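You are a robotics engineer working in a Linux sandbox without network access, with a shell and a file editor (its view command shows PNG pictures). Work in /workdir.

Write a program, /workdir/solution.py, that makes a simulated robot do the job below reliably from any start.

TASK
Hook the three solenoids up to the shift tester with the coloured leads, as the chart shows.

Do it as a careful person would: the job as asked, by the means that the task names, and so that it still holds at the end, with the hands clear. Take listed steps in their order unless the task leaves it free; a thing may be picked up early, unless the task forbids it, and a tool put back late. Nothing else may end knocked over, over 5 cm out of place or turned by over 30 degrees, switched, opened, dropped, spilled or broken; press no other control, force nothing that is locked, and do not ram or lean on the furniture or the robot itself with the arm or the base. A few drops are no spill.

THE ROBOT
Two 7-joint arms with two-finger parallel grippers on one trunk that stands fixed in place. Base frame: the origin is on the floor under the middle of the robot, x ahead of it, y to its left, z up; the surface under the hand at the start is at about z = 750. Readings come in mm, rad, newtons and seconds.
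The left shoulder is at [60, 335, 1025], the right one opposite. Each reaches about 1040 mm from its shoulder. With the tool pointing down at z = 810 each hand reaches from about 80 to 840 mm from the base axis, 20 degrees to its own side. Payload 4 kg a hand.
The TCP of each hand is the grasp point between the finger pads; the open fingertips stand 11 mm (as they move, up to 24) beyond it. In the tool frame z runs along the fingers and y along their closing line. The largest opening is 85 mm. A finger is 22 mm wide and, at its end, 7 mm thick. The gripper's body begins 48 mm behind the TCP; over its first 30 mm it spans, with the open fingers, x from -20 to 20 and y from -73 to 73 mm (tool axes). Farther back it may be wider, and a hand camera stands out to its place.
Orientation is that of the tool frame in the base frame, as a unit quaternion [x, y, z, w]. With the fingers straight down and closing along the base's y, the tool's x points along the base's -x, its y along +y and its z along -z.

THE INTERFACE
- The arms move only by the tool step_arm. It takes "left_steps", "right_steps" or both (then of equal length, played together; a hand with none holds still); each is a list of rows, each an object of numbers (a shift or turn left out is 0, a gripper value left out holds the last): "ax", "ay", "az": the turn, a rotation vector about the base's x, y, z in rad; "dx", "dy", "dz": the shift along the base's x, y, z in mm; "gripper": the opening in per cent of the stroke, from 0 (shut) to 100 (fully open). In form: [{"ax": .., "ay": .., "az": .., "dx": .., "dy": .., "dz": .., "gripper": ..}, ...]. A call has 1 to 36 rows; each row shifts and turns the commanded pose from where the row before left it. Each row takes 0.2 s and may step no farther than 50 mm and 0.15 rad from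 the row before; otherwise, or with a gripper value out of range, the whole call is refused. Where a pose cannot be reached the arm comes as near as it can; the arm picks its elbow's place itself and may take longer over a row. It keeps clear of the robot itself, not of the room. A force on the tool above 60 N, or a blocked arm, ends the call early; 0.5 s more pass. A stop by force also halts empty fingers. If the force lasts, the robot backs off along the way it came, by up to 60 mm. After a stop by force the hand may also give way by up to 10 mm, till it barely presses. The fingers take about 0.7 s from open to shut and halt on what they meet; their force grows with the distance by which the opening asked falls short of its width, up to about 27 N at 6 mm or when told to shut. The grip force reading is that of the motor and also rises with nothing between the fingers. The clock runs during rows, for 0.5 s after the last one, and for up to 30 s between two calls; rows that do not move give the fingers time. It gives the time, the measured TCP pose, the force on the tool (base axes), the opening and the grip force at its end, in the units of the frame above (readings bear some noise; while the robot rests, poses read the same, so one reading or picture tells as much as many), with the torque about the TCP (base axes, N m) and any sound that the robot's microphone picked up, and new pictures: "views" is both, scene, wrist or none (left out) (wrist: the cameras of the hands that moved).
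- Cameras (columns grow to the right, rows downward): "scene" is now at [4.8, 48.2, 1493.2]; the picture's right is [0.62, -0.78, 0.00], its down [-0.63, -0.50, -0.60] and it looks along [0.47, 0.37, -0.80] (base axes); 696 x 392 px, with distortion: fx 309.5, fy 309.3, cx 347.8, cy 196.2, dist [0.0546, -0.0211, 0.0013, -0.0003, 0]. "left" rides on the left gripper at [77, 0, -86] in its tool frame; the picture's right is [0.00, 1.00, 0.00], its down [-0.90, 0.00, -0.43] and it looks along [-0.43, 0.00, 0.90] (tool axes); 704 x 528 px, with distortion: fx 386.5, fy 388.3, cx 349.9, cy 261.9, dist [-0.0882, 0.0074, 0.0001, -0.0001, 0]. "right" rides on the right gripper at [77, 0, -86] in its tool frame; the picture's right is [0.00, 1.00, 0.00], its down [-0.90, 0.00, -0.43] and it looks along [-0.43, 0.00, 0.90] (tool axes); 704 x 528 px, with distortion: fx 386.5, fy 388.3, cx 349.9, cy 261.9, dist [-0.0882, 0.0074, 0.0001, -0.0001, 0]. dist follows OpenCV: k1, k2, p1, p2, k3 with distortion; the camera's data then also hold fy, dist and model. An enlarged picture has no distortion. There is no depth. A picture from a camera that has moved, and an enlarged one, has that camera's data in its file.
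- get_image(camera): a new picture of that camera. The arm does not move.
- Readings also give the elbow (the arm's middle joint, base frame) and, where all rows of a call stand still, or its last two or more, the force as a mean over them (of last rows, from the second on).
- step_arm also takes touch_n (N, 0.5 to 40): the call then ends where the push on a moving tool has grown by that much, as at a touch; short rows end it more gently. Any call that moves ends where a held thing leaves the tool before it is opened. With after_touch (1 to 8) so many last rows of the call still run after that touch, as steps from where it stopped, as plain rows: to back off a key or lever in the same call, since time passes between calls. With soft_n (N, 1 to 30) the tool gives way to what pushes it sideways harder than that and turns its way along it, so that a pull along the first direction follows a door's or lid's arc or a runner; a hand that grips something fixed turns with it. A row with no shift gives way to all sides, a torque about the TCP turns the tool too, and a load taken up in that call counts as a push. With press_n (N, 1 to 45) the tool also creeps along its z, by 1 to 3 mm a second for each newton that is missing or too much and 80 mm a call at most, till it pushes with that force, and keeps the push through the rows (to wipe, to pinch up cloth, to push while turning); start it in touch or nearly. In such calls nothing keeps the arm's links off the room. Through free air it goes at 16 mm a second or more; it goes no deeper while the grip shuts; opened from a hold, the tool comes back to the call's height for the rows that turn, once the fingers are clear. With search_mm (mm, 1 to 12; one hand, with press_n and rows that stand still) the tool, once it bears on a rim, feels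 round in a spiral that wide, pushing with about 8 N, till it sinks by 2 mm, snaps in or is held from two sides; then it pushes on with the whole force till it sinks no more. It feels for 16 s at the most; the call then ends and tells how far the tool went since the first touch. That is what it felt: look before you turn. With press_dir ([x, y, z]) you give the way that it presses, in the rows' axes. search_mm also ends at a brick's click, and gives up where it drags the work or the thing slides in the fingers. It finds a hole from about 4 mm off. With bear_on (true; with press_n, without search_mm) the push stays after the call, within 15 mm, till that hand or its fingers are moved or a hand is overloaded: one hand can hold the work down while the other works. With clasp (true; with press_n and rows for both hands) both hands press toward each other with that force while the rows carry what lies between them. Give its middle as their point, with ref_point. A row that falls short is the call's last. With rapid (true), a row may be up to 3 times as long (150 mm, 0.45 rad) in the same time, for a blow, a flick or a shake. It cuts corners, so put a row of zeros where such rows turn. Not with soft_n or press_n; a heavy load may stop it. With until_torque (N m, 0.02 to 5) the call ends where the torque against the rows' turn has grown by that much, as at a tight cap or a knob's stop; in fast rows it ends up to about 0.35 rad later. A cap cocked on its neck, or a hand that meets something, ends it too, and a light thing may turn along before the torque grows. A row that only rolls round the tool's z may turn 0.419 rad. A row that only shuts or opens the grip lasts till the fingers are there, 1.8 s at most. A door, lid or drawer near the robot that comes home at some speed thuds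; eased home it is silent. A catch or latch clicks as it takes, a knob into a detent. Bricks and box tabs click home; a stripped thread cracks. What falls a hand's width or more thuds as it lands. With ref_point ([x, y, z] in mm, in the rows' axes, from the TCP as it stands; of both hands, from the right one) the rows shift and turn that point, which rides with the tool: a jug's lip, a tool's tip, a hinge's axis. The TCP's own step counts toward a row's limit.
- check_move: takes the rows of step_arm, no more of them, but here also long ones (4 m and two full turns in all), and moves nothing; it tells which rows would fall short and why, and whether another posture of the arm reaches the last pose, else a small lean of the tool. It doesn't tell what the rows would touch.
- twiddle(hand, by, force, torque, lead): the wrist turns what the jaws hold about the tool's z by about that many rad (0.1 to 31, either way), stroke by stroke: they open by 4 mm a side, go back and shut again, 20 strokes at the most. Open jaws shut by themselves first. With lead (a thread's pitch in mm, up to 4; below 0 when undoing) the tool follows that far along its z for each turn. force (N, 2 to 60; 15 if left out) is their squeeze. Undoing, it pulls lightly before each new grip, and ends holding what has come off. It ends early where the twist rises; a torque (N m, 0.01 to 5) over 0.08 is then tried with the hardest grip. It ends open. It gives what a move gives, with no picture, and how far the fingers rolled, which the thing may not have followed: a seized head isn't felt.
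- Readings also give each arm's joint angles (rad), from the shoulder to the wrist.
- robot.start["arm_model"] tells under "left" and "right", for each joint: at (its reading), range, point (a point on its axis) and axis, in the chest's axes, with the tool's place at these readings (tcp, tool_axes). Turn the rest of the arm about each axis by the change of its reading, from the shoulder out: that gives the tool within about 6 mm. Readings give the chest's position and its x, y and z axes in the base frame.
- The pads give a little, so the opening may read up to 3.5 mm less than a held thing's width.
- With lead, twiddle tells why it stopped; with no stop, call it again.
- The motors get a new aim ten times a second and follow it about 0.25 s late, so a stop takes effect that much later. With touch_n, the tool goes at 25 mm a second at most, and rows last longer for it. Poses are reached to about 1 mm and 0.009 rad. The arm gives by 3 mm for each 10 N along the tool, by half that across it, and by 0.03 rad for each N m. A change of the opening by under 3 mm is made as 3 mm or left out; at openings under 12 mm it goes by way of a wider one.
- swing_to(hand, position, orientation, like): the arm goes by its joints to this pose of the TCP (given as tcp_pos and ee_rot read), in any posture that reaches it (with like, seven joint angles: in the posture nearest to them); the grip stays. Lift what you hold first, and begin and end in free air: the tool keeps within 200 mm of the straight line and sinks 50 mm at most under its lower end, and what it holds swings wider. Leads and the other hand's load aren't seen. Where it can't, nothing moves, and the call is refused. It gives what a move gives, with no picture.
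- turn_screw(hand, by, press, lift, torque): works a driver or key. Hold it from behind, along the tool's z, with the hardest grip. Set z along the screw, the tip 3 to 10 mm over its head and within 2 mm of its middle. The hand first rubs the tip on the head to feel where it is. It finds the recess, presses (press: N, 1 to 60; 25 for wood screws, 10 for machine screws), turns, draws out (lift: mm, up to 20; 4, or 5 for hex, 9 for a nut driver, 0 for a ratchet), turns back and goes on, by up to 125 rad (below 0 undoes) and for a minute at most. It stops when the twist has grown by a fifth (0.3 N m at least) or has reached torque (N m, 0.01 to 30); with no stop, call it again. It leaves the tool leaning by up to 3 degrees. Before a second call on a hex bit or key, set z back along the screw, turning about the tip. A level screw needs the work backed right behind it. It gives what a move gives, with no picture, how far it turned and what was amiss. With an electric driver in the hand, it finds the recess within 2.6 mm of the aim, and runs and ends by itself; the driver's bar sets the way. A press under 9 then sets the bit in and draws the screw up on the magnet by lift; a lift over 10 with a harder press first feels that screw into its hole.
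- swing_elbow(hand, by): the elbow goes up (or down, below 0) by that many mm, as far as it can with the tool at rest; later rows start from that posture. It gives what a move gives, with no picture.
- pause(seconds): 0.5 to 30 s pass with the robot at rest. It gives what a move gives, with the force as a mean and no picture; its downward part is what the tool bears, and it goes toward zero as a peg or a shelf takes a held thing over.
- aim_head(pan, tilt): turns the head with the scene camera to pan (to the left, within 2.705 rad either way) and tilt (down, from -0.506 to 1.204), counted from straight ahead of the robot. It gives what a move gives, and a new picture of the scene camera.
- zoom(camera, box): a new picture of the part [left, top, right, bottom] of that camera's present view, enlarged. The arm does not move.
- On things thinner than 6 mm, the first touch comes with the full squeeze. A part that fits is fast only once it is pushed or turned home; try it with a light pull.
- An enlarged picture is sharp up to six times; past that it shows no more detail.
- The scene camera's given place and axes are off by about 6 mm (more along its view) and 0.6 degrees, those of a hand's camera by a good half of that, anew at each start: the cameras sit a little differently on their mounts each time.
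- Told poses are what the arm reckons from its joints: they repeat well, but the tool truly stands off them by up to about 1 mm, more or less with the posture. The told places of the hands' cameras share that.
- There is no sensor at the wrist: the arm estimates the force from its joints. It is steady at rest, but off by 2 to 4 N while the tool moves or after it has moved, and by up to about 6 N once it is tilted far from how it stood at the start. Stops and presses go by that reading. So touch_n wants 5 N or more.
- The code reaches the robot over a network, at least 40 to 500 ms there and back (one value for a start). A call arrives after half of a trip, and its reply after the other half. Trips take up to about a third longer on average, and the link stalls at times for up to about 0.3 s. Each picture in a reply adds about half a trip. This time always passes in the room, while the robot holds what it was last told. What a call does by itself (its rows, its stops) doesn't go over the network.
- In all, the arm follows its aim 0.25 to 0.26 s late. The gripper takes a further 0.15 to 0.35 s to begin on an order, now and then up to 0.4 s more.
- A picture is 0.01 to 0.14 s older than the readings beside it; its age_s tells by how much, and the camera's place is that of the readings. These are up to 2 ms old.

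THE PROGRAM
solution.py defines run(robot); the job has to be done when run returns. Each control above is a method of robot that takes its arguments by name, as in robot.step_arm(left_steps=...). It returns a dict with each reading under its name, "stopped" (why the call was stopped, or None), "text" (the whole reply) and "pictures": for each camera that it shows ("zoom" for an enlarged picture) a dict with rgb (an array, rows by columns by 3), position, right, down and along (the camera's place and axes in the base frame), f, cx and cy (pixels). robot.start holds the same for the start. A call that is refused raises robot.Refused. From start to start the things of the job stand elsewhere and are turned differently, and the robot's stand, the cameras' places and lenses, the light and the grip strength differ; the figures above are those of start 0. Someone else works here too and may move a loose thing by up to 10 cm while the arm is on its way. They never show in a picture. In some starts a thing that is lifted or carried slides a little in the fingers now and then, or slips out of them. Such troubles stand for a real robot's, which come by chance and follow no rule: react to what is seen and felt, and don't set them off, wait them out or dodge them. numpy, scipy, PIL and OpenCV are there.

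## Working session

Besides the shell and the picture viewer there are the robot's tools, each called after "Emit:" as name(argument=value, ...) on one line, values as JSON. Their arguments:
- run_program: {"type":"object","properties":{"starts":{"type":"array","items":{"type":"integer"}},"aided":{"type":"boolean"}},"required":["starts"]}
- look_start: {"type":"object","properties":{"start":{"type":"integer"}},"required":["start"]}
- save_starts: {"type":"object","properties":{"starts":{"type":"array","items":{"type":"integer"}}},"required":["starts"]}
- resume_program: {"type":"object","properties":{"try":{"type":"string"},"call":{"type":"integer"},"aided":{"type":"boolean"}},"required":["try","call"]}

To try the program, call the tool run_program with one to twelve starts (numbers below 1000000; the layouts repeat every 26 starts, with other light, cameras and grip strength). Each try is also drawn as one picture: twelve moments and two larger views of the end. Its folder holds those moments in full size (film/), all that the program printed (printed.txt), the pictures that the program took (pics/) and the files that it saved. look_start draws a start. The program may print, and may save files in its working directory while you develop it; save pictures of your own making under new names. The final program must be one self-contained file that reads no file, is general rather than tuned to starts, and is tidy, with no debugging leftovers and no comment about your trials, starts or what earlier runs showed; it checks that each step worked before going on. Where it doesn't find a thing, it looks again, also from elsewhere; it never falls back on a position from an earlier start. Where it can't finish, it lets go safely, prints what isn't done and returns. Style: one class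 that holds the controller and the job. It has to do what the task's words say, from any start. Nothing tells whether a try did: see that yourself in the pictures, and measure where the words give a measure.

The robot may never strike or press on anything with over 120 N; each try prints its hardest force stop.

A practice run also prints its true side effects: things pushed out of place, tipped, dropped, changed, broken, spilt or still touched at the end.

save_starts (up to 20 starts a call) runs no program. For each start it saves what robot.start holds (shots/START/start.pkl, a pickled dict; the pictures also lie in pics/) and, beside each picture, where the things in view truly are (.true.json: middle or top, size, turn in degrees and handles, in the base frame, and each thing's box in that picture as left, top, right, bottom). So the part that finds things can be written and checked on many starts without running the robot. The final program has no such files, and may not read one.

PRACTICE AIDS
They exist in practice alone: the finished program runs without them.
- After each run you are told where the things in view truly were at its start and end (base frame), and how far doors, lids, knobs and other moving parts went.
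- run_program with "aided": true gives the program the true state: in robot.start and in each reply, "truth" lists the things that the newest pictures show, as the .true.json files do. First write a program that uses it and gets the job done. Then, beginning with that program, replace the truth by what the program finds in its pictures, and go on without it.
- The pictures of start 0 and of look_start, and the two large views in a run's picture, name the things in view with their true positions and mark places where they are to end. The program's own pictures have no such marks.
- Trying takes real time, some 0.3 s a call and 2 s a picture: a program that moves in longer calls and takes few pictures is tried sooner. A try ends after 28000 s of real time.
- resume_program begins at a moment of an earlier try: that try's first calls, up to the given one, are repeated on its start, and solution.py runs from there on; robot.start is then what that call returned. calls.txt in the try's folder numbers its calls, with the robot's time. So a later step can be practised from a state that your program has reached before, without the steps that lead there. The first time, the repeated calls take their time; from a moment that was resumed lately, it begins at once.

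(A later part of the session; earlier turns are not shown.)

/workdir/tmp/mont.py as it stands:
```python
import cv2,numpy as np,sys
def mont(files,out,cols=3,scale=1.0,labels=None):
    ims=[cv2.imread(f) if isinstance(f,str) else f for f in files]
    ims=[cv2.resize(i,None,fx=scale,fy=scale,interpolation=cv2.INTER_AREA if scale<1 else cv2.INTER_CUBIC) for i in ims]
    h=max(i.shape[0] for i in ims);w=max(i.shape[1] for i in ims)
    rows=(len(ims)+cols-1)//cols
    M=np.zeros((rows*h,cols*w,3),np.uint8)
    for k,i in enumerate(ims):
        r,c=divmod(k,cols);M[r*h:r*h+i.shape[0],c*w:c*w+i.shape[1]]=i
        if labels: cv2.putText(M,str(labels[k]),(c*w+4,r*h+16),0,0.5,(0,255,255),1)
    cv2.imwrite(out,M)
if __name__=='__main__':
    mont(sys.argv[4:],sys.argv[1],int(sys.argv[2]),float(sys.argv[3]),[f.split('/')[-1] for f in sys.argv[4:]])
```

View /workdir/tmp/v.png

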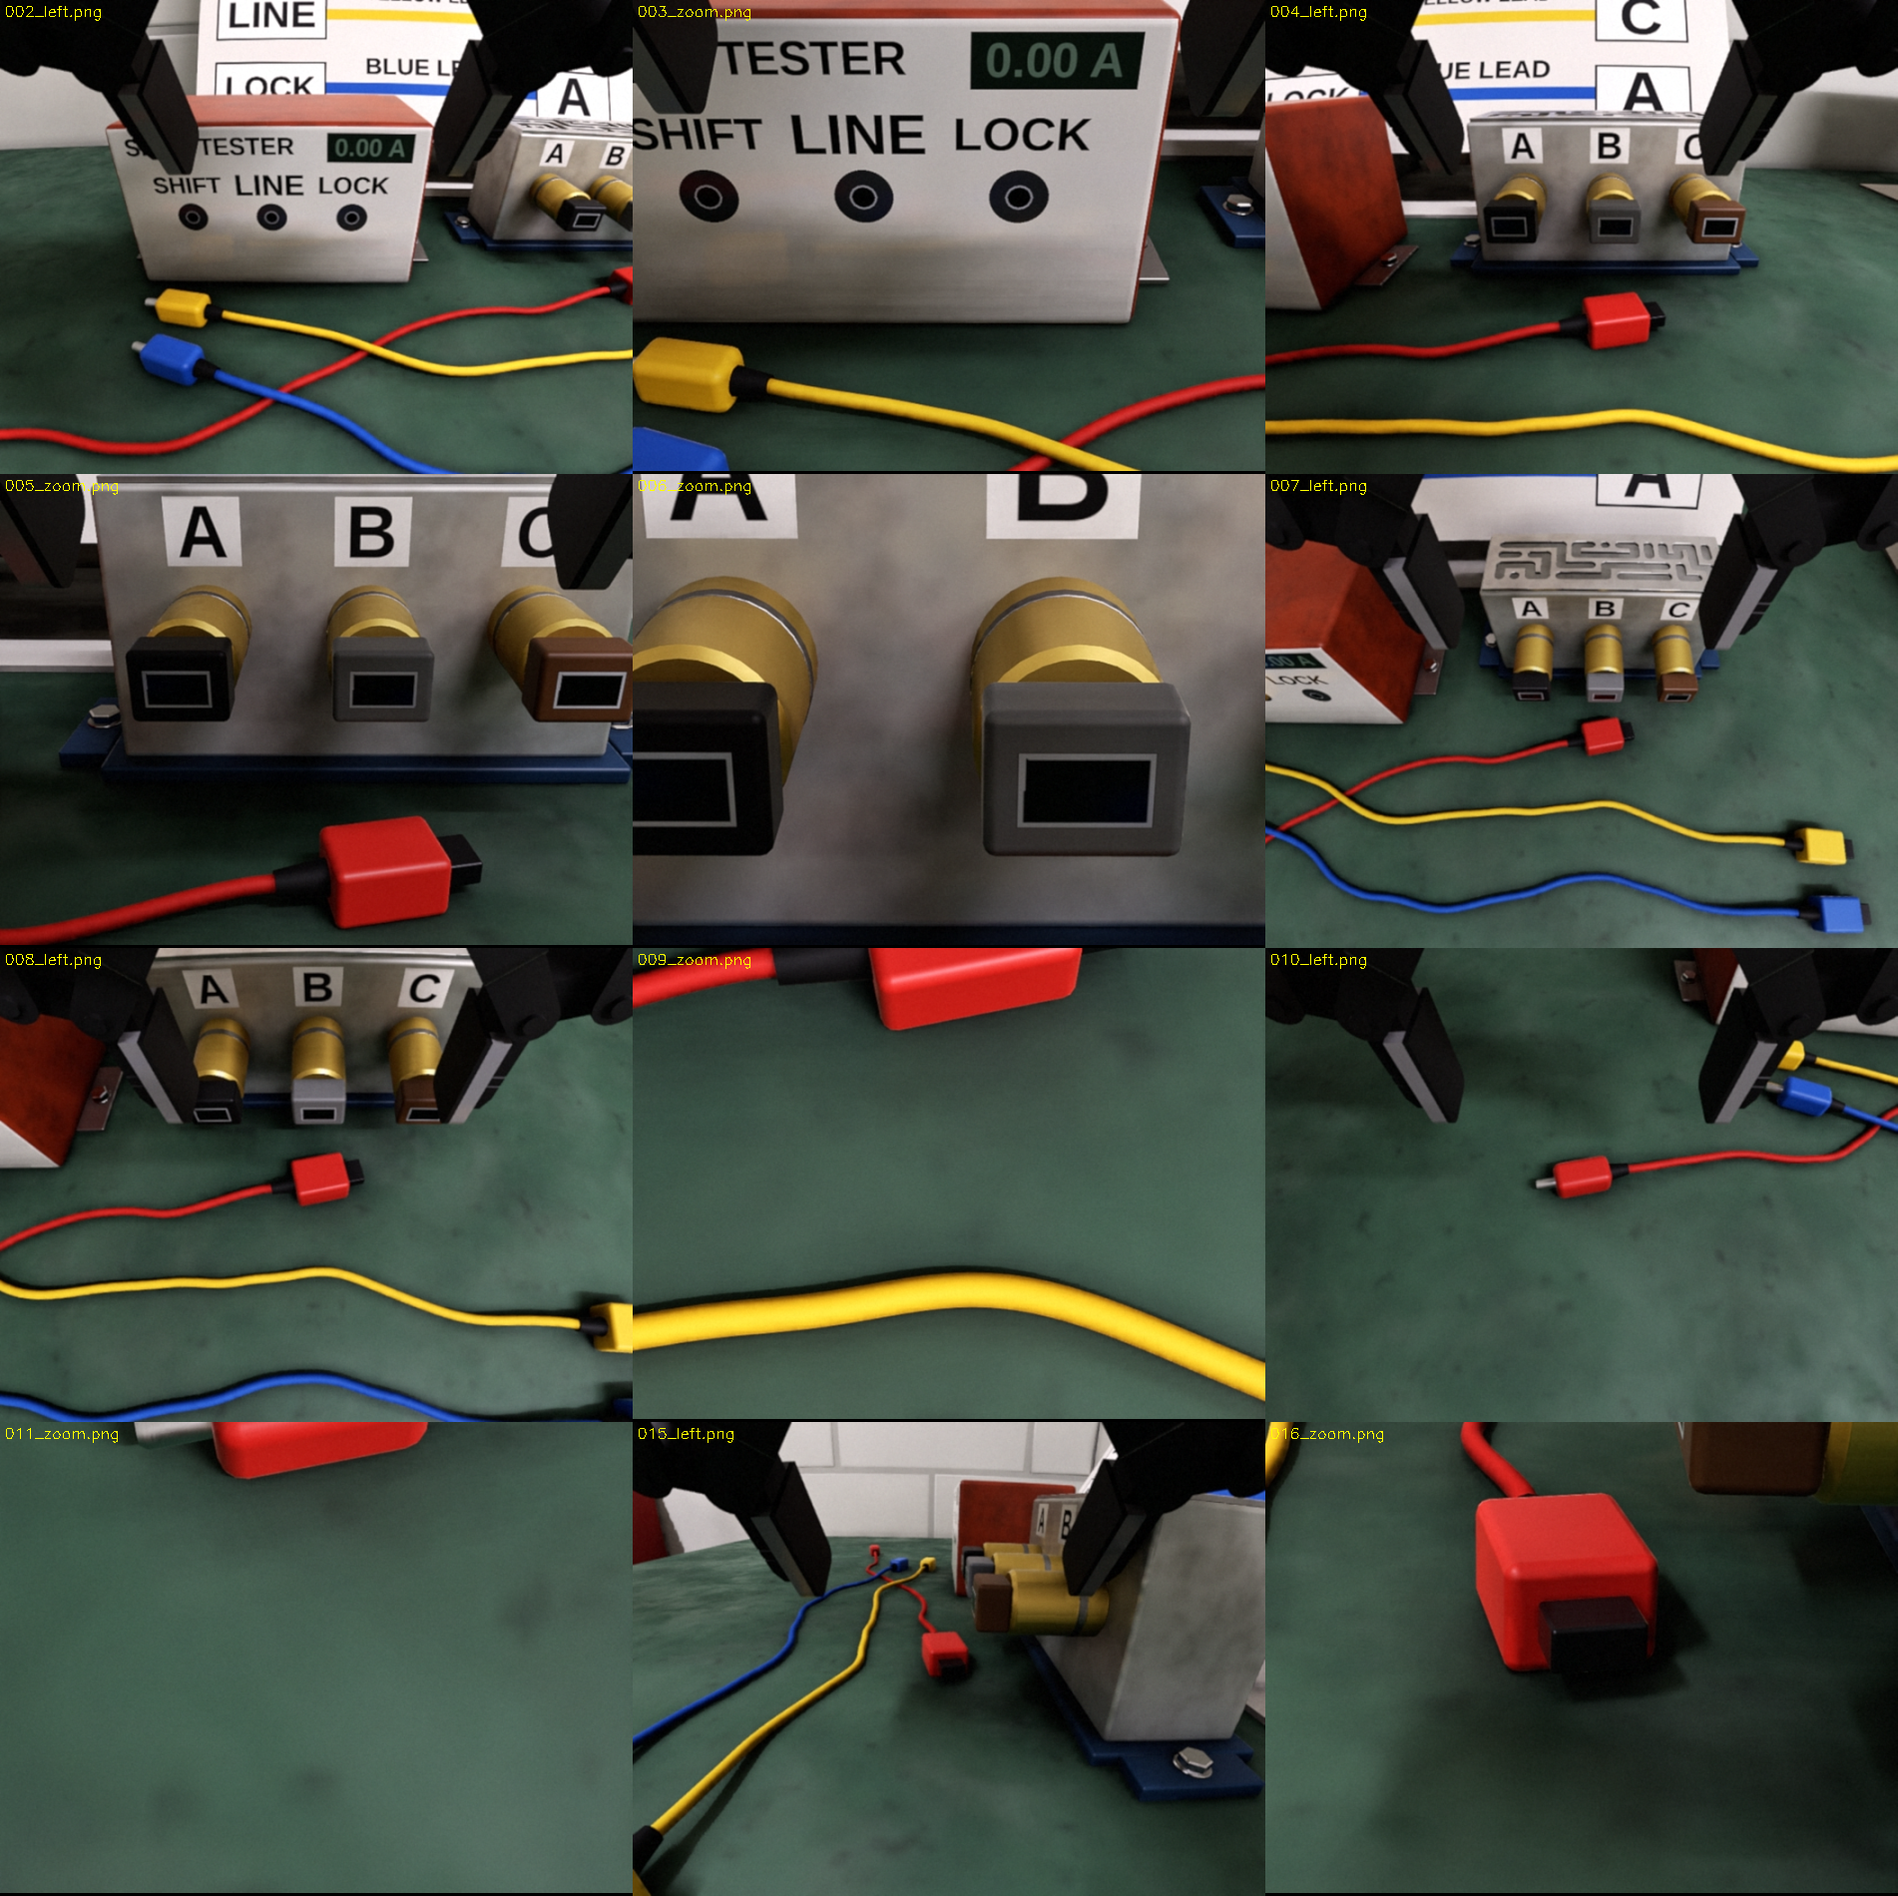

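```bash
cd /workdir; cat > tmp/cam.py <<'E'
import numpy as np,cv2,json
def load(f):
    d=json.load(open(f[:-4]+'.json')); d['rgb']=cv2.imread(f)[...,::-1].copy(); return d
class Cam:
    def __init__(s,d):
        if isinstance(d,str): d=load(d)
        s.d=d; s.p=np.array(d['position'],float); R=np.array([d['right'],d['down'],d['along']],float).T
        u,_,v=np.linalg.svd(R); s.R=u@v
        s.K=np.array([[d['f'],0,d['cx']],[0,d.get('fy',d['f']),d['cy']],[0,0,1.]]); s.dist=np.array(d.get('dist',[0]*5),float); s.rgb=d['rgb']
    def proj(s,P):
        P=np.asarray(P,float); Q=(P.reshape(-1,3)-s.p)@s.R
        return cv2.projectPoints(Q,np.zeros(3),np.zeros(3),s.K,s.dist)[0].reshape(P.shape[:-1]+(2,))
    def ray(s,uv):
        n=cv2.undistortPoints(np.asarray(uv,float).reshape(-1,1,2),s.K,s.dist).reshape(-1,2)
        r=np.c_[n,np.ones(len(n))]@s.R.T; return r/np.linalg.norm(r,axis=1,keepdims=True)
    def ortho(s,o,u,v,w,h,res):
        a,b=np.meshgrid((np.arange(int(w/res))+.5)*res-w/2,(np.arange(int(h/res))+.5)*res-h/2)
        P=np.array(o)+a[...,None]*np.array(u)+b[...,None]*np.array(v)
        Q=(P-s.p)@s.R; x=Q[...,0]/Q[...,2]; y=Q[...,1]/Q[...,2]; r=x*x+y*y; k=1+s.dist[0]*r+s.dist[1]*r*r
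        return cv2.remap(s.rgb,(x*k*s.K[0,0]+s.K[0,2]).astype('f4'),(y*k*s.K[1,1]+s.K[1,2]).astype('f4'),cv2.INTER_CUBIC)
def tri(obs):
    A=np.zeros((3,3));b=np.zeros(3)
    for c,uv in obs:
        r=c.ray(uv)[0]; M=np.eye(3)-np.outer(r,r); A+=M;b+=M@c.p
    X=np.linalg.solve(A,b); return X.round(1),[np.round(c.proj(X)-uv,1) for c,uv in obs]
def grid(im,res,step=5):
    im=im.copy();h,w=im.shape[:2]
    for k in range(-60,61):
        x=int(round(w/2+k*step/res-.5));y=int(round(h/2+k*step/res-.5))
        if 0<=x<w: im[::4,x]=(0,255,255) if k else (255,0,255); cv2.putText(im,str(k*step),(x+1,10),0,0.3,(0,255,255),1)
        if 0<=y<h: im[y,::4]=(0,255,255) if k else (255,0,255); cv2.putText(im,str(k*step),(1,y-1),0,0.3,(0,255,255),1)
    return im
E
python3 - <<'E'
import sys;sys.path.insert(0,'/workdir/tmp')
from cam import *
from mont import mont
D='/workdir/runs/004_start0/pics/'
c={n:Cam(D+n+'.png') for n in ['000_left','002_left','003_zoom','004_left','005_zoom','006_zoom','007_left','008_left','010_left','015_left','016_zoom']}
def m(n,x,y):
    h,w=c[n].rgb.shape[:2]; k=['002_left','003_zoom','004_left','005_zoom','006_zoom','007_left','008_left','009','010_left','011','015_left','016_zoom'].index(n)
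    r,cc=divmod(k,3); x=(x-cc*634+.5)/.9-.5;y=(y-r*475+.5)/.9-.5
    return c[n],np.array([w-1-x,h-1-y])
print('A',tri([m('002_left',588,220),m('004_left',1514,226),m('007_left',1533,697),m('008_left',213,1117)]))
print('B',tri([m('004_left',1618,227),m('007_left',1608,698),m('008_left',320,1117)]))
print('C',tri([m('004_left',1722,227),m('007_left',1683,698),m('008_left',426,1117)]))
print('LOCK',tri([m('002_left',352,217),m('007_left',1320,696),(c['000_left'],np.array([372,343.]))]))
print('LINE',tri([m('002_left',272,217),(c['000_left'],np.array([405,343.]))]))
print('SHIFT',tri([m('002_left',193,217),(c['000_left'],np.array([438,343.]))]))
print('corner',tri([m('002_left',409,281),m('007_left',1408,723),m('004_left',1323,309),m('008_left',60,1168)]))
print('topcorner',tri([m('002_left',434,128),m('004_left',1268,160)]))
E
```

```text
A (array([661.8, 360.7, 799.5]), [array([0.7, 1.7]), array([ 0.1, -1.5]), array([-1.1, -1. ]), array([0.9, 0.4])])
B (array([661.7, 316.1, 799.5]), [array([-1.4, -0.4]), array([ 0.3, -0.5]), array([1. , 1.2])])
C (array([662.1, 270.9, 799.3]), [array([-1.9, -0.5]), array([ 1.8, -0.5]), array([-0.9,  1.7])])
LOCK (array([663.5, 499.8, 799.3]), [array([-2., -0.]), array([-0.2,  0.7]), array([ 0.8, -0.3])])
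LINE (array([664.3, 545.1, 799.1]), [array([-2. , -0.1]), array([ 0.8, -0. ])])
SHIFT (array([663.4, 590.3, 800.1]), [array([-1.9,  0.4]), array([ 0.7, -0.2])])
corner (array([663.8, 462.4, 754.2]), [array([-0.2,  0.3]), array([ 1.8, -1. ]), array([-4.2, -0.4]), array([1.2, 0.3])])
topcorner (array([661.6, 462. , 840. ]), [array([  2.2, -20.8]), array([ 2.7, 25.2])])
```

```bash
cd /workdir; python3 - <<'E'
import sys;sys.path.insert(0,'/workdir/tmp')
from cam import *
from mont import mont
D='/workdir/runs/004_start0/pics/'
c={n:Cam(D+n+'.png') for n in ['000_left','002_left','003_zoom','004_left','005_zoom','006_zoom','007_left','008_left','010_left','015_left','016_zoom']}
ims=[grid(c['003_zoom'].ortho([664,545,799.5],[0,-1,0],[0,0,-1],40,40,.07),.07,2),
grid(c['006_zoom'].ortho([661.7,316,799.5],[0,-1,0],[0,0,-1],40,40,.07),.07,2),
grid(c['002_left'].ortho([664,545,799.5],[0,-1,0],[0,0,-1],180,180,.32),.32,10),
grid(c['008_left'].ortho([649,316,765],[-.208,.978,0],[.978,.208,0],60,60,.105),.105,5),
grid(c['010_left'].ortho([538,720,765],[-.208,.978,0],[.978,.208,0],60,60,.105),.105,5),
grid(c['010_left'].ortho([538,720,757.5],[-.208,.978,0],[.978,.208,0],60,60,.105),.105,5),
]
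mont([i[...,::-1].copy() for i in ims],'tmp/v.png',3,1)
E
```

```text
(no output)
```

View /workdir/tmp/v.png

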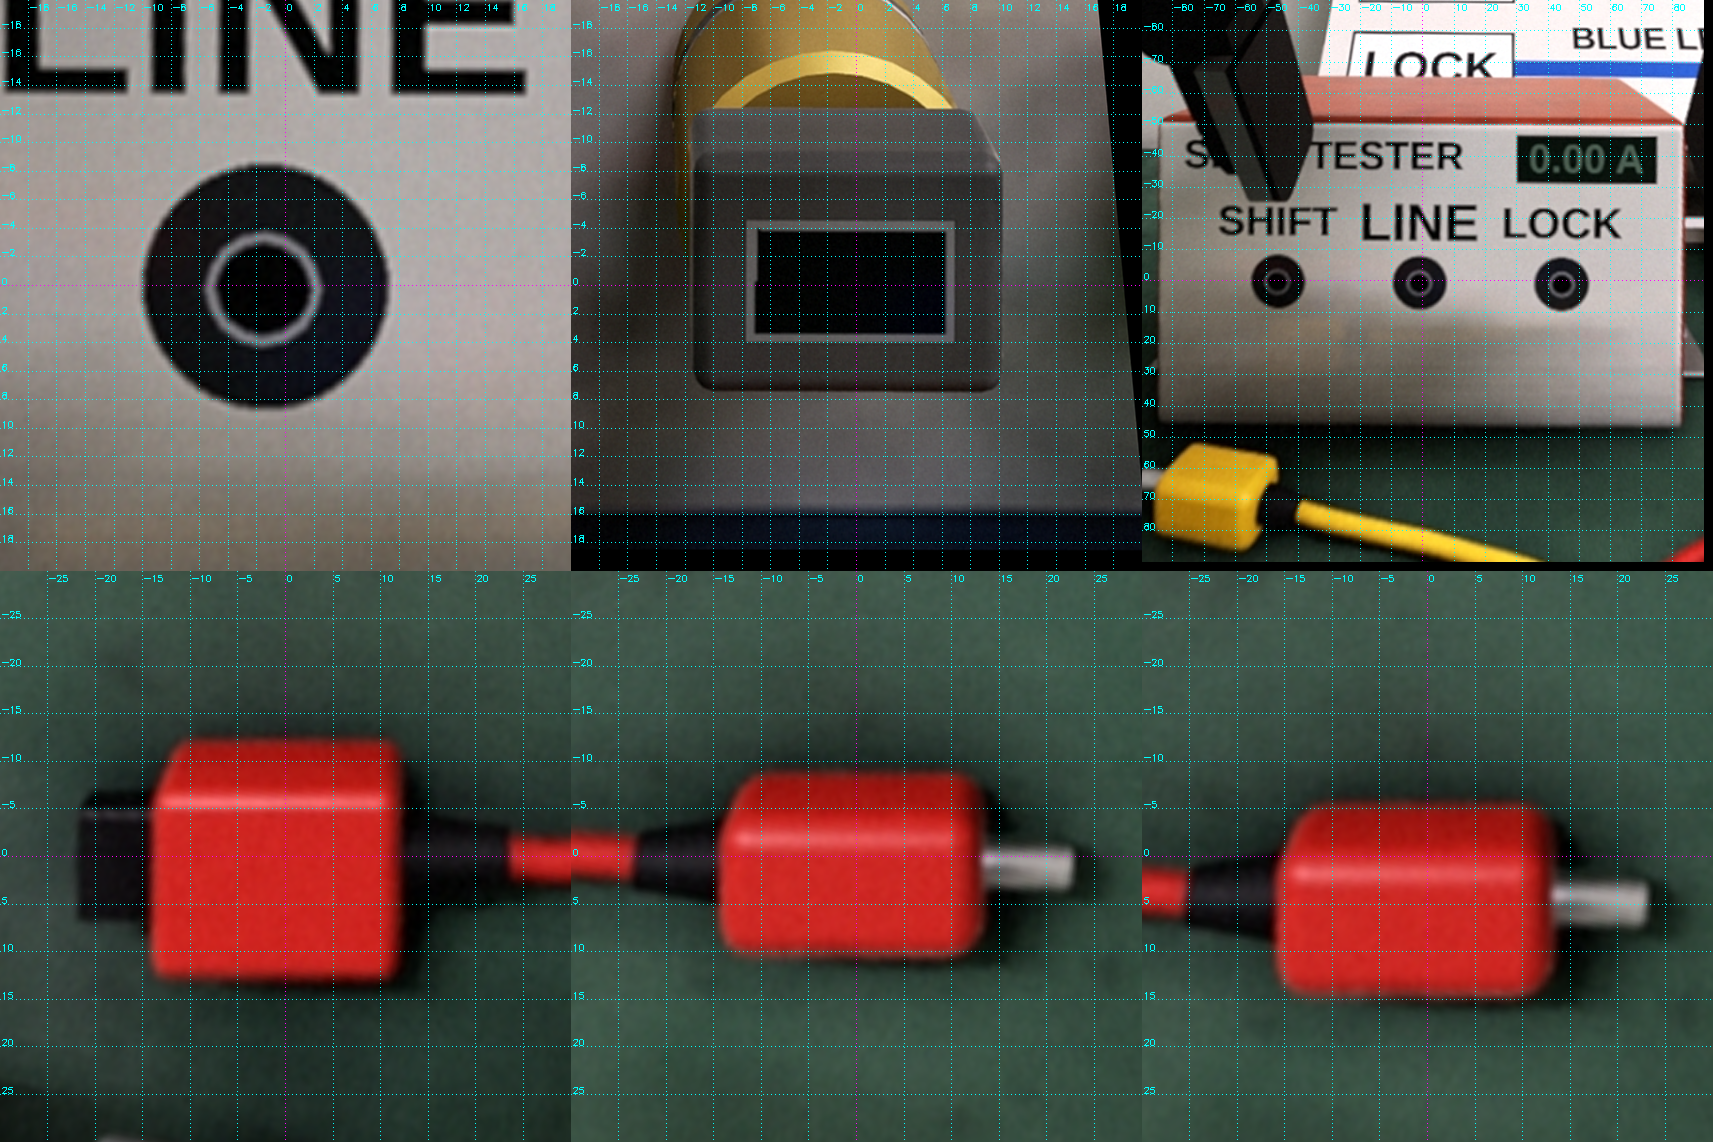

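```bash
cd /workdir; python3 - <<'E'
import sys;sys.path.insert(0,'/workdir/tmp')
from cam import *
from mont import mont
ims=[]
for s in range(26):
    c=Cam(f'/workdir/shots/{s}/pics/000_scene.png')
    o=c.ortho([750,450,850],[0,-1,0],[-1,0,0],600,400,2)
    h=cv2.cvtColor(o,cv2.COLOR_RGB2HSV).astype(int)
    m=(((h[...,0]<12)|(h[...,0]>175))&(h[...,1]>130)&(h[...,2]>50)).astype('u1')
    m=cv2.morphologyEx(m,cv2.MORPH_OPEN,np.ones((15,15)))
    n,l,st,ce=cv2.connectedComponentsWithStats(m); k=1+st[1:,4].argmax()
    x,y,w,hh,a=st[k]
    T={}
    for cc in ['scene','left','right']:
        for t in json.load(open(f'/workdir/shots/{s}/pics/000_{cc}.true.json'))['things']: T[t['name']]=t
    fx=950-2*(y+hh); yl=750-2*x
    print(s,'front x',fx,'back',950-2*y,'left y',yl,'right',yl-2*w,' gaps',[(n[0]+n.split()[1][0],int(fx-T[n]['centre'][0]),int(T[n]['centre'][1]-(yl-85))) for n in T if 'plug' in n or 'conn' in n])
    ims.append(o[...,::-1].copy())
mont(ims,'tmp/v.png',6,1,list(range(26)))
E
```

```text
0 front x 614 back 736 left y 626 right 410  gaps [('rr', 76, 179), ('rf', -35, -225), ('yr', -15, 52), ('yf', 40, -365), ('br', 21, 45), ('bf', 80, -366)]
1 front x 630 back 756 left y 636 right 412  gaps [('rr', -20, 132), ('rf', 28, -286), ('yr', 169, 84), ('yf', 136, -336), ('br', 23, 99), ('bf', 75, -319)]
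2 front x 658 back 756 left y 534 right 334  gaps [('rr', 18, 122), ('rf', 50, -298), ('yr', 164, 211), ('yf', 200, -207), ('br', 221, 72), ('bf', 108, -333)]
3 front x 714 back 812 left y 522 right 328  gaps [('rr', 113, 192), ('rf', 223, -214), ('yr', 174, 57), ('yf', 201, -355), ('br', 25, 153), ('bf', 143, -252)]
4 front x 656 back 778 left y 534 right 322  gaps [('rr', 112, 161), ('rf', 99, -249), ('yr', 61, 216), ('yf', 146, -194), ('br', 50, 6), ('bf', 31, -415)]
5 front x 656 back 744 left y 528 right 340  gaps [('rr', 55, 180), ('rf', 48, -241), ('yr', 217, 213), ('yf', 175, -206), ('br', 27, 1), ('bf', 21, -419)]
6 front x 628 back 734 left y 536 right 332  gaps [('rr', -6, 8), ('rf', 36, -403), ('yr', 47, 100), ('yf', -7, -316), ('br', 106, 57), ('bf', 92, -364)]
7 front x 654 back 760 left y 518 right 316  gaps [('rr', 44, 116), ('rf', -1, -302), ('yr', 149, 169), ('yf', 229, -242), ('br', 143, 96), ('bf', 133, -324)]
8 front x 714 back 808 left y 540 right 344  gaps [('rr', 87, 179), ('rf', 31, -235), ('yr', 197, 166), ('yf', 257, -250), ('br', -18, 203), ('bf', 104, -194)]
9 front x 686 back 820 left y 634 right 414  gaps [('rr', 61, 39), ('rf', -14, -376), ('yr', 227, 218), ('yf', 220, -203), ('br', 19, 81), ('bf', 109, -331)]
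10 front x 702 back 794 left y 528 right 334  gaps [('rr', 175, 174), ('rf', 106, -211), ('yr', 73, 172), ('yf', 170, -239), ('br', 143, 96), ('bf', 40, -302)]
11 front x 664 back 760 left y 540 right 342  gaps [('rr', 81, 42), ('rf', 5, -370), ('yr', 198, 135), ('yf', 200, -287), ('br', 39, 145), ('bf', 49, -273)]
12 front x 646 back 748 left y 528 right 326  gaps [('rr', 3, 172), ('rf', -6, -249), ('yr', 155, 63), ('yf', 147, -358), ('br', 113, 46), ('bf', 95, -374)]
13 front x 648 back 742 left y 524 right 332  gaps [('rr', 85, 188), ('rf', 78, -233), ('yr', 166, 141), ('yf', 245, -273), ('br', 104, 75), ('bf', 175, -340)]
14 front x 720 back 816 left y 518 right 326  gaps [('rr', 97, 191), ('rf', 49, -227), ('yr', 237, 140), ('yf', 182, -277), ('br', 112, 74), ('bf', 231, -330)]
15 front x 648 back 762 left y 526 right 320  gaps [('rr', 82, 191), ('rf', 26, -226), ('yr', 142, 214), ('yf', 223, -199), ('br', 93, 34), ('bf', 134, -385)]
16 front x 658 back 754 left y 540 right 338  gaps [('rr', 49, 167), ('rf', 14, -253), ('yr', 193, 178), ('yf', 148, -241), ('br', 95, 25), ('bf', 100, -394)]
17 front x 700 back 810 left y 526 right 320  gaps [('rr', 25, 23), ('rf', -43, -393), ('yr', 258, 150), ('yf', 175, -263), ('br', 107, 115), ('bf', 13, -295)]
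18 front x 660 back 758 left y 554 right 354  gaps [('rr', 27, 181), ('rf', 65, -239), ('yr', 164, 112), ('yf', 279, -293), ('br', 246, 167), ('bf', 136, -237)]
19 front x 676 back 770 left y 536 right 340  gaps [('rr', 108, 60), ('rf', 82, -361), ('yr', 159, 203), ('yf', 244, -209), ('br', 11, 147), ('bf', 58, -272)]
20 front x 692 back 804 left y 546 right 338  gaps [('rr', 54, 17), ('rf', -9, -399), ('yr', 159, -26), ('yf', 115, -445), ('br', 108, 112), ('bf', 15, -296)]
21 front x 652 back 756 left y 526 right 324  gaps [('rr', 75, 56), ('rf', 42, -345), ('yr', 182, 189), ('yf', 240, -228), ('br', 13, 139), ('bf', 107, -271)]
22 front x 692 back 828 left y 590 right 370  gaps [('rr', 14, 25), ('rf', 22, -396), ('yr', 196, 82), ('yf', 197, -340), ('br', -2, 136), ('bf', 94, -274)]
23 front x 648 back 758 left y 528 right 320  gaps [('rr', 56, 58), ('rf', -15, -356), ('yr', 58, 129), ('yf', 172, -272), ('br', 148, 89), ('bf', 123, -329)]
24 front x 706 back 798 left y 526 right 336  gaps [('rr', 78, 44), ('rf', -12, -364), ('yr', 85, 202), ('yf', 206, -202), ('br', 148, 120), ('bf', 19, -276)]
25 front x 646 back 738 left y 520 right 328  gaps [('rr', 141, 176), ('rf', 55, -235), ('yr', 187, 191), ('yf', 154, -229), ('br', 93, -4), ('bf', 5, -416)]
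```

View /workdir/tmp/v.png

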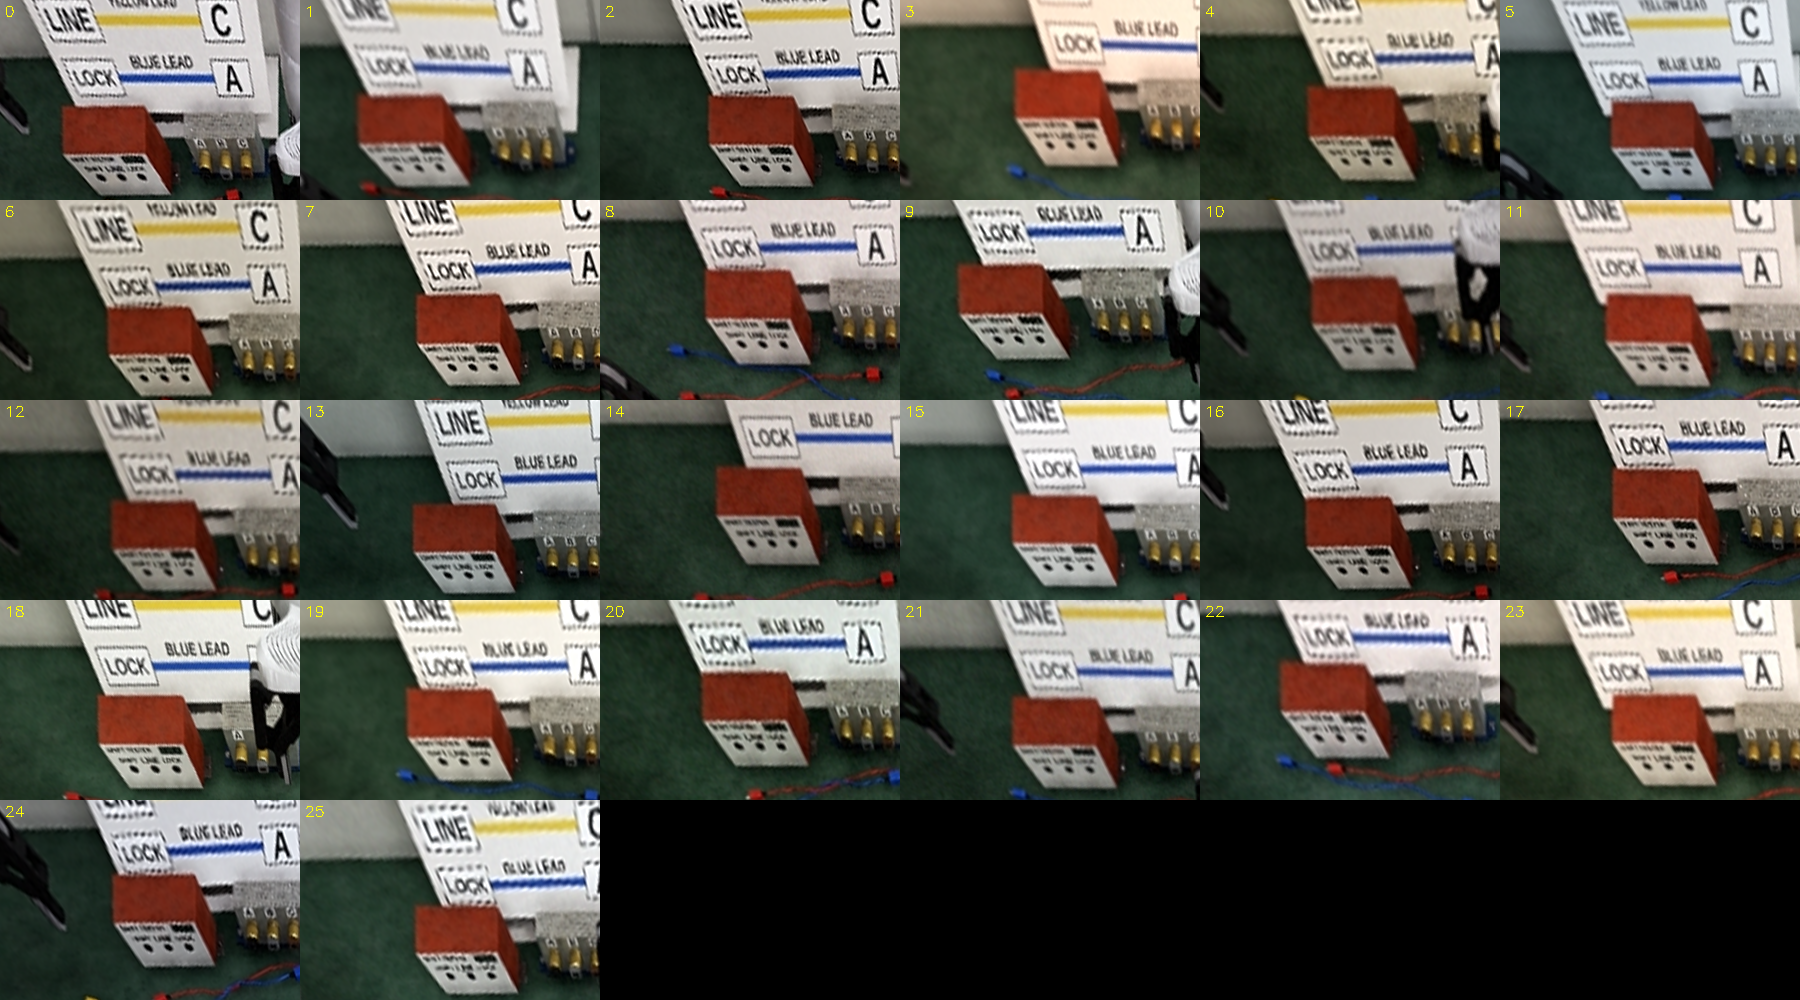

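```bash
cd /workdir; cat > tmp/kin.py <<'E'
import numpy as np,pickle
from scipy.spatial.transform import Rotation as Rot
from scipy.optimize import least_squares
DOWN=np.diag([-1.,1,-1])
def tool(yaw=0,pitch=0): return Rot.from_euler('z',yaw).as_matrix()@Rot.from_euler('y',-pitch).as_matrix()@DOWN
class Arm:
    def __init__(s,start,h='left'):
        m=start['arm_model'][h]; s.at=np.array(m['at']); s.rng=np.array(m['range']); s.pt=np.array(m['point']); s.ax=np.array(m['axis']); s.tcp=np.array(m['tcp']); s.R=np.array(m['tool_axes']).T; s.c=np.array(start['chest position'])
    def fk(s,q):
        R=np.eye(3);t=np.zeros(3);pts=[]
        Rs=Rot.from_rotvec(s.ax*(q-s.at)[:,None]).as_matrix()
        for k in range(7):
            pts.append(R@s.pt[k]+t+s.c)
            t=t+R@(s.pt[k]-Rs[k]@s.pt[k]);R=R@Rs[k]
        return R@s.tcp+t+s.c,R@s.R,np.array(pts)
    def ik(s,p,R,q0,w=2):
        def f(q):
            a,b,_=s.fk(q); return np.r_[a-p,300*Rot.from_matrix(b@R.T).as_rotvec(),w*(q-q0)]
        r=least_squares(f,np.clip(q0,s.rng[:,0]+.01,s.rng[:,1]-.01),bounds=(s.rng[:,0],s.rng[:,1]))
        return r.x,np.linalg.norm(r.fun[:6])
E
python3 - <<'E'
import sys;sys.path.insert(0,'/workdir/tmp')
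from kin import *
np.set_printoptions(precision=2,suppress=True,linewidth=160)
a=Arm(pickle.load(open('shots/0/start.pkl','rb')))
for q0 in ([-0.6,1.0,-1.0,1.1,-2.3,-1.4,0.],[0.6,1.0,1.0,1.1,2.3,-1.4,0.],[-0.6,1.0,-1.0,1.1,0.8,1.4,2.5],[0.6,1.0,1.0,1.1,-0.8,1.4,-2.5]):
  q0=np.array(q0);print()
  for p,yaw in [((720,595,817),0),((720,170,817),0),((650,170,817),0),((743,48,775),-90),((732,658,775),90),((460,767,775),90),((381,176,775),-90),((414,636,775),90),((640,19,775),-90),((400,400,775),-150),((400,400,775),150),((450,400,1050),0)]:
    qq=q0.copy(); qq[6]-=np.radians(yaw)
    q,e=a.ik(np.array(p),tool(np.radians(yaw),.26),qq); print(p,yaw,q,round(e,1),a.fk(q)[2][3].round())
E
```

```text
(720, 595, 817) 0 [-0.77  1.19 -0.96  0.99 -2.24 -1.07 -0.02] 0.0 [ 334.  605. 1187.]
(720, 170, 817) 0 [-0.1   1.08 -0.85  1.18 -2.14 -1.01 -0.84] 0.0 [ 427.  373. 1226.]
(650, 170, 817) 0 [-0.14  0.97 -0.85  1.48 -2.1  -0.91 -1.03] 0.0 [ 400.  387. 1267.]
(743, 48, 775) -90 [ 0.13  1.41 -0.99  0.46 -2.39 -1.35  1.09] 0.1 [ 472.  285. 1099.]
(732, 658, 775) 90 [-0.48  1.39 -0.78  0.42 -2.11 -1.41 -1.42] 0.1 [ 424.  526. 1106.]
(460, 767, 775) 90 [-1.15  1.02 -0.78  1.5  -2.01 -0.96 -1.63] 0.0 [ 199.  659. 1248.]
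(381, 176, 775) -90 [-0.24  0.71 -0.64  2.23 -2.58 -0.28  0.77] 0.1 [ 321.  400. 1347.]
(414, 636, 775) 90 [-1.09  0.88 -0.81  1.93 -1.88 -0.87 -2.07] 0.0 [ 201.  619. 1296.]
(640, 19, 775) -90 [ 0.02  1.22 -0.93  1.09 -2.41 -1.03  0.78] 0.0 [ 453.  330. 1176.]
(400, 400, 775) -150 [-0.84  0.93 -0.91  1.91 -2.42 -0.97  2.16] 0.0 [ 279.  584. 1279.]
(400, 400, 775) 150 [-0.35  0.72 -0.39  1.97 -2.59 -0.8  -3.05] 0.1 [ 319.  430. 1341.]
(450, 400, 1050) 0 [-1.37  0.51 -1.68  1.81 -2.51 -1.18 -0.44] 0.1 [  88.  530. 1394.]

(720, 595, 817) 0 [-0.09  1.11  0.87  1.04  2.13 -1.13  0.92] 0.0 [ 437.  373. 1206.]
(720, 170, 817) 0 [ 0.69  1.07  0.94  1.23  2.22 -0.99  0.28] 0.0 [ 353.  101. 1222.]
(650, 170, 817) 0 [ 0.81  0.96  0.94  1.52  2.2  -0.86  0.39] 0.0 [ 306.   85. 1263.]
(743, 48, 775) -90 [ 0.45  1.34  0.8   0.51  2.1  -1.43  1.52] 0.1 [ 433.  159. 1118.]
(732, 658, 775) 90 [-0.18  1.38  1.02  0.46  2.37 -1.37 -1.03] 0.1 [ 466.  412. 1098.]
(460, 767, 775) 90 [-0.28  0.99  0.82  1.54  2.4  -0.73 -0.28] 0.1 [ 399.  435. 1251.]
(381, 176, 775) -90 [ 0.88  0.78  0.95  2.27  1.83 -0.91  2.61] 0.1 [ 257.  104. 1320.]
(414, 636, 775) 90 [-0.12  0.78  0.67  1.96  2.55 -0.43 -0.44] 0.1 [ 355.  372. 1322.]
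(640, 19, 775) -90 [ 0.72  1.13  0.79  1.13  2.09 -1.2   1.74] 0.0 [ 353.   85. 1202.]
(400, 400, 775) -150 [-0.18  0.69  0.11  1.94  2.95 -0.78  3.05] 0.1 [ 324.  385. 1348.]
(400, 400, 775) 150 [ 0.52  0.85  0.9   2.    2.52 -0.85 -1.88] 0.0 [ 342.  179. 1297.]
(450, 400, 1050) 0 [ 1.13  0.31  1.73  1.86  2.65 -1.14  0.74] 0.1 [ 129.  213. 1423.]

(720, 595, 817) 0 [-0.8   1.26 -1.15  0.99  1.1   1.16  3.05] 0.0 [ 330.  623. 1159.]
(720, 170, 817) 0 [-0.12  1.12 -0.94  1.18  1.08  1.06  2.27] 0.0 [ 432.  384. 1214.]
(650, 170, 817) 0 [-0.19  1.02 -0.96  1.48  1.15  0.98  2.06] 0.0 [ 408.  404. 1249.]
(743, 48, 775) -90 [-0.12  1.27 -1.08  1.48  1.59  0.78  3.05] 147.1 [ 456.  385. 1155.]
(732, 658, 775) 90 [-0.48  1.39 -0.8   0.42  1.05  1.41  1.72] 0.1 [ 423.  527. 1105.]
(460, 767, 775) 90 [-1.19  1.06 -0.87  1.5   1.21  1.02  1.49] 0.0 [ 190.  671. 1234.]
(381, 176, 775) -90 [-0.57  1.56 -1.71  2.22  1.5   1.42  3.05] 0.2 [ 409.  566. 1034.]
(414, 636, 775) 90 [-1.15  0.93 -0.91  1.92  1.32  0.95  1.04] 0.0 [ 191.  639. 1279.]
(640, 19, 775) -90 [-0.13  1.38 -1.36  1.57  1.6   1.08  3.05] 98.8 [ 467.  394. 1112.]
(400, 400, 775) -150 [-0.27  1.62 -2.24  2.53  0.93  2.04  3.05] 235.0 [ 460.  459. 1007.]
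(400, 400, 775) 150 [-0.69  0.96 -0.98  1.96  0.98  1.12 -0.31] 0.0 [ 318.  554. 1271.]
(450, 400, 1050) 0 [-1.3   0.69 -1.83  1.81  0.82  1.34  2.5 ] 0.0 [ 119.  588. 1352.]

(720, 595, 817) 0 [-0.07  1.13  0.94  1.04 -1.07  1.16 -2.2 ] 0.0 [ 442.  366. 1198.]
(720, 170, 817) 0 [ 0.72  1.11  1.04  1.23 -1.02  1.04 -2.82] 0.0 [ 351.   88. 1208.]
(650, 170, 817) 0 [ 0.86  1.02  1.07  1.53 -1.06  0.94 -2.69] 0.0 [ 303.   64. 1242.]
(743, 48, 775) -90 [ 0.45  1.34  0.82  0.51 -1.06  1.43 -1.62] 0.1 [ 433.  158. 1117.]
(732, 658, 775) 90 [ 0.09  1.26  1.17  1.47 -1.55  0.87 -3.05] 139.9 [ 462.  304. 1147.]
(460, 767, 775) 90 [-0.08  1.5   1.67  1.56 -1.53  1.41 -3.05] 4.5 [ 478.  374. 1048.]
(381, 176, 775) -90 [ 0.94  0.84  1.05  2.27 -1.34  1.   -0.5 ] 0.0 [ 254.   81. 1303.]
(414, 636, 775) 90 [ 0.17  1.09  1.27  1.97 -1.23  0.87 -3.05] 0.0 [ 432.  275. 1213.]
(640, 19, 775) -90 [ 0.74  1.15  0.86  1.14 -1.11  1.23 -1.38] 0.0 [ 350.   77. 1194.]
(400, 400, 775) -150 [ 0.37  0.92  1.    1.96 -0.86  1.11  0.58] 0.0 [ 378.  215. 1275.]
(400, 400, 775) 150 [ 0.21  1.65  2.28  2.53 -1.02  2.04 -3.05] 188.0 [473. 259. 988.]
(450, 400, 1050) 0 [ 0.71  0.04  0.98  1.86 -0.12  1.01 -2.82] 0.1 [  81.  323. 1445.]
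```

```bash
cd /workdir; cat > tmp/lib0.py <<'E'
import numpy as np, cv2, pickle
from scipy.spatial.transform import Rotation as Rot
np.set_printoptions(precision=2,suppress=True,linewidth=170)
DOWN=np.diag([-1.,1,-1])
def tool(yaw=0,pitch=0):
    return Rot.from_euler('z',yaw).as_matrix()@Rot.from_euler('y',-pitch).as_matrix()@DOWN
class J:
    def __init__(s,r): s.r=r; s.st=r.start; s.n=0
    def pose(s,h='left'): return np.array(s.st[h+'_tcp_pos']),Rot.from_quat(s.st[h+'_ee_rot']).as_matrix()
    def log(s,tag):
        s.n+=1; st=s.st
        extra=[l for l in st['text'].split('\n') if not l.startswith(('left_','right_','time','chest','head')) and l]
        print(s.n,tag,'t',st['time'],'p',st['left_tcp_pos'],'F',st['left_force'],'w',st['left_gripper_width'],st['left_finger_force'],'q',np.array(st['left_joint angles']),st['stopped'],extra)
    def move(s,p,R,grip=None,h='left',v=35,tag='move',**k):
        p0,R0=s.pose(h); d=np.array(p)-p0; w=Rot.from_matrix(R@R0.T).as_rotvec()
        n=int(max(1,np.ceil(np.linalg.norm(d)/v),np.ceil(np.linalg.norm(w)/.12)))
        row=dict(zip(['dx','dy','dz','ax','ay','az'],map(float,np.r_[d,w]/n)))
        if grip is not None: row['gripper']=grip
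        s.st=s.r.step_arm(**{h+'_steps':[row]*n+[{}]},**k); s.log(tag+str(np.round(p,1)))
    def rows(s,rows,tag='rows',**k):
        s.st=s.r.step_arm(left_steps=rows,**k); s.log(tag)
    def zoom(s,b,c='left'):
        z=s.r.zoom(camera=c,box=b); s.n+=1; return z['pictures']['zoom']
    def truth(s,name):
        s.st=s.r.get_image(camera='scene'); s.n+=1
        for t in s.st.get('truth',[]):
            if t['name']==name: print(t); return t
        s.st=s.r.get_image(camera='left'); s.n+=1
        for t in s.st.get('truth',[]):
            if t['name']==name: print(t); return t
E
cat tmp/lib0.py > solution.py; cat >> solution.py <<'E'
def run(robot):
    j=J(robot); P=0.26
    j.move([350,-300,1080],DOWN,h='right')
    j.st=robot.swing_to(hand='left',position=[450,400,1050],orientation=list(Rot.from_matrix(tool(0,P)).as_quat()),like=[-1.,.6,-1.,1.8,-2.3,-1.1,-.4]); j.log('swing')
    j.move([450,400,800],tool(0,P),grip=15/.85)
    j.move([450,400,760],tool(0,P),v=3,touch_n=5,views='wrist')
    j.move([450,400,800],tool(0,0),grip=15/.85)
    j.move([450,400,760],tool(0,0),v=3,touch_n=5)
    j.move([450,400,800],tool(0,0),grip=35/.85)
    j.move([450,400,760],tool(0,0),v=3,touch_n=5)
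    j.move([450,400,800],tool(0,0),grip=0)
    j.move([450,400,760],tool(0,0),v=3,touch_n=5,views='wrist')
    j.move([450,400,880],tool(0,0),grip=30/.85)
    yaw=np.radians(72); R=tool(yaw,P); c=np.array([593,586,757.5]); a=np.array([np.cos(yaw),np.sin(yaw),0])
    g=c-a*2-R[:,2]*20; g[2]=777.5
    j.move(g+[0,0,100],R,views='both')
    j.move(g+[0,0,30],R,views='both')
    j.move(g,R,v=10,views='wrist')
    j.rows([{'gripper':0}],views='wrist')
    j.zoom([264,264,440,396])
    j.move(g+[0,0,60],R,v=20,views='both')
    R2=tool(0,P); off=R.T@(c+a*24-g); print('off',off)
    S=np.array([663.5,499.8,799.5])
    j.move(S-R2@off-[60,0,-20],R2,v=20,views='both')
    j.move(S-R2@off-[6,0,0],R2,v=20,views='both')
    j.zoom([264,264,440,396])
    j.rows([{}]*3,press_n=20,press_dir=[1,0,0],search_mm=5,views='both')
    j.zoom([264,264,440,396])
    j.rows([{'gripper':26/.85}],views='both')
    p,_=j.pose()
    j.move(p+[-20,0,100],R2,views='both')
    j.move([450,400,1050],tool(0,0),grip=100,views='both')
    j.truth('blue round-pin plug'); j.truth('blue flat connector')
E
```

```text
(no output)
```

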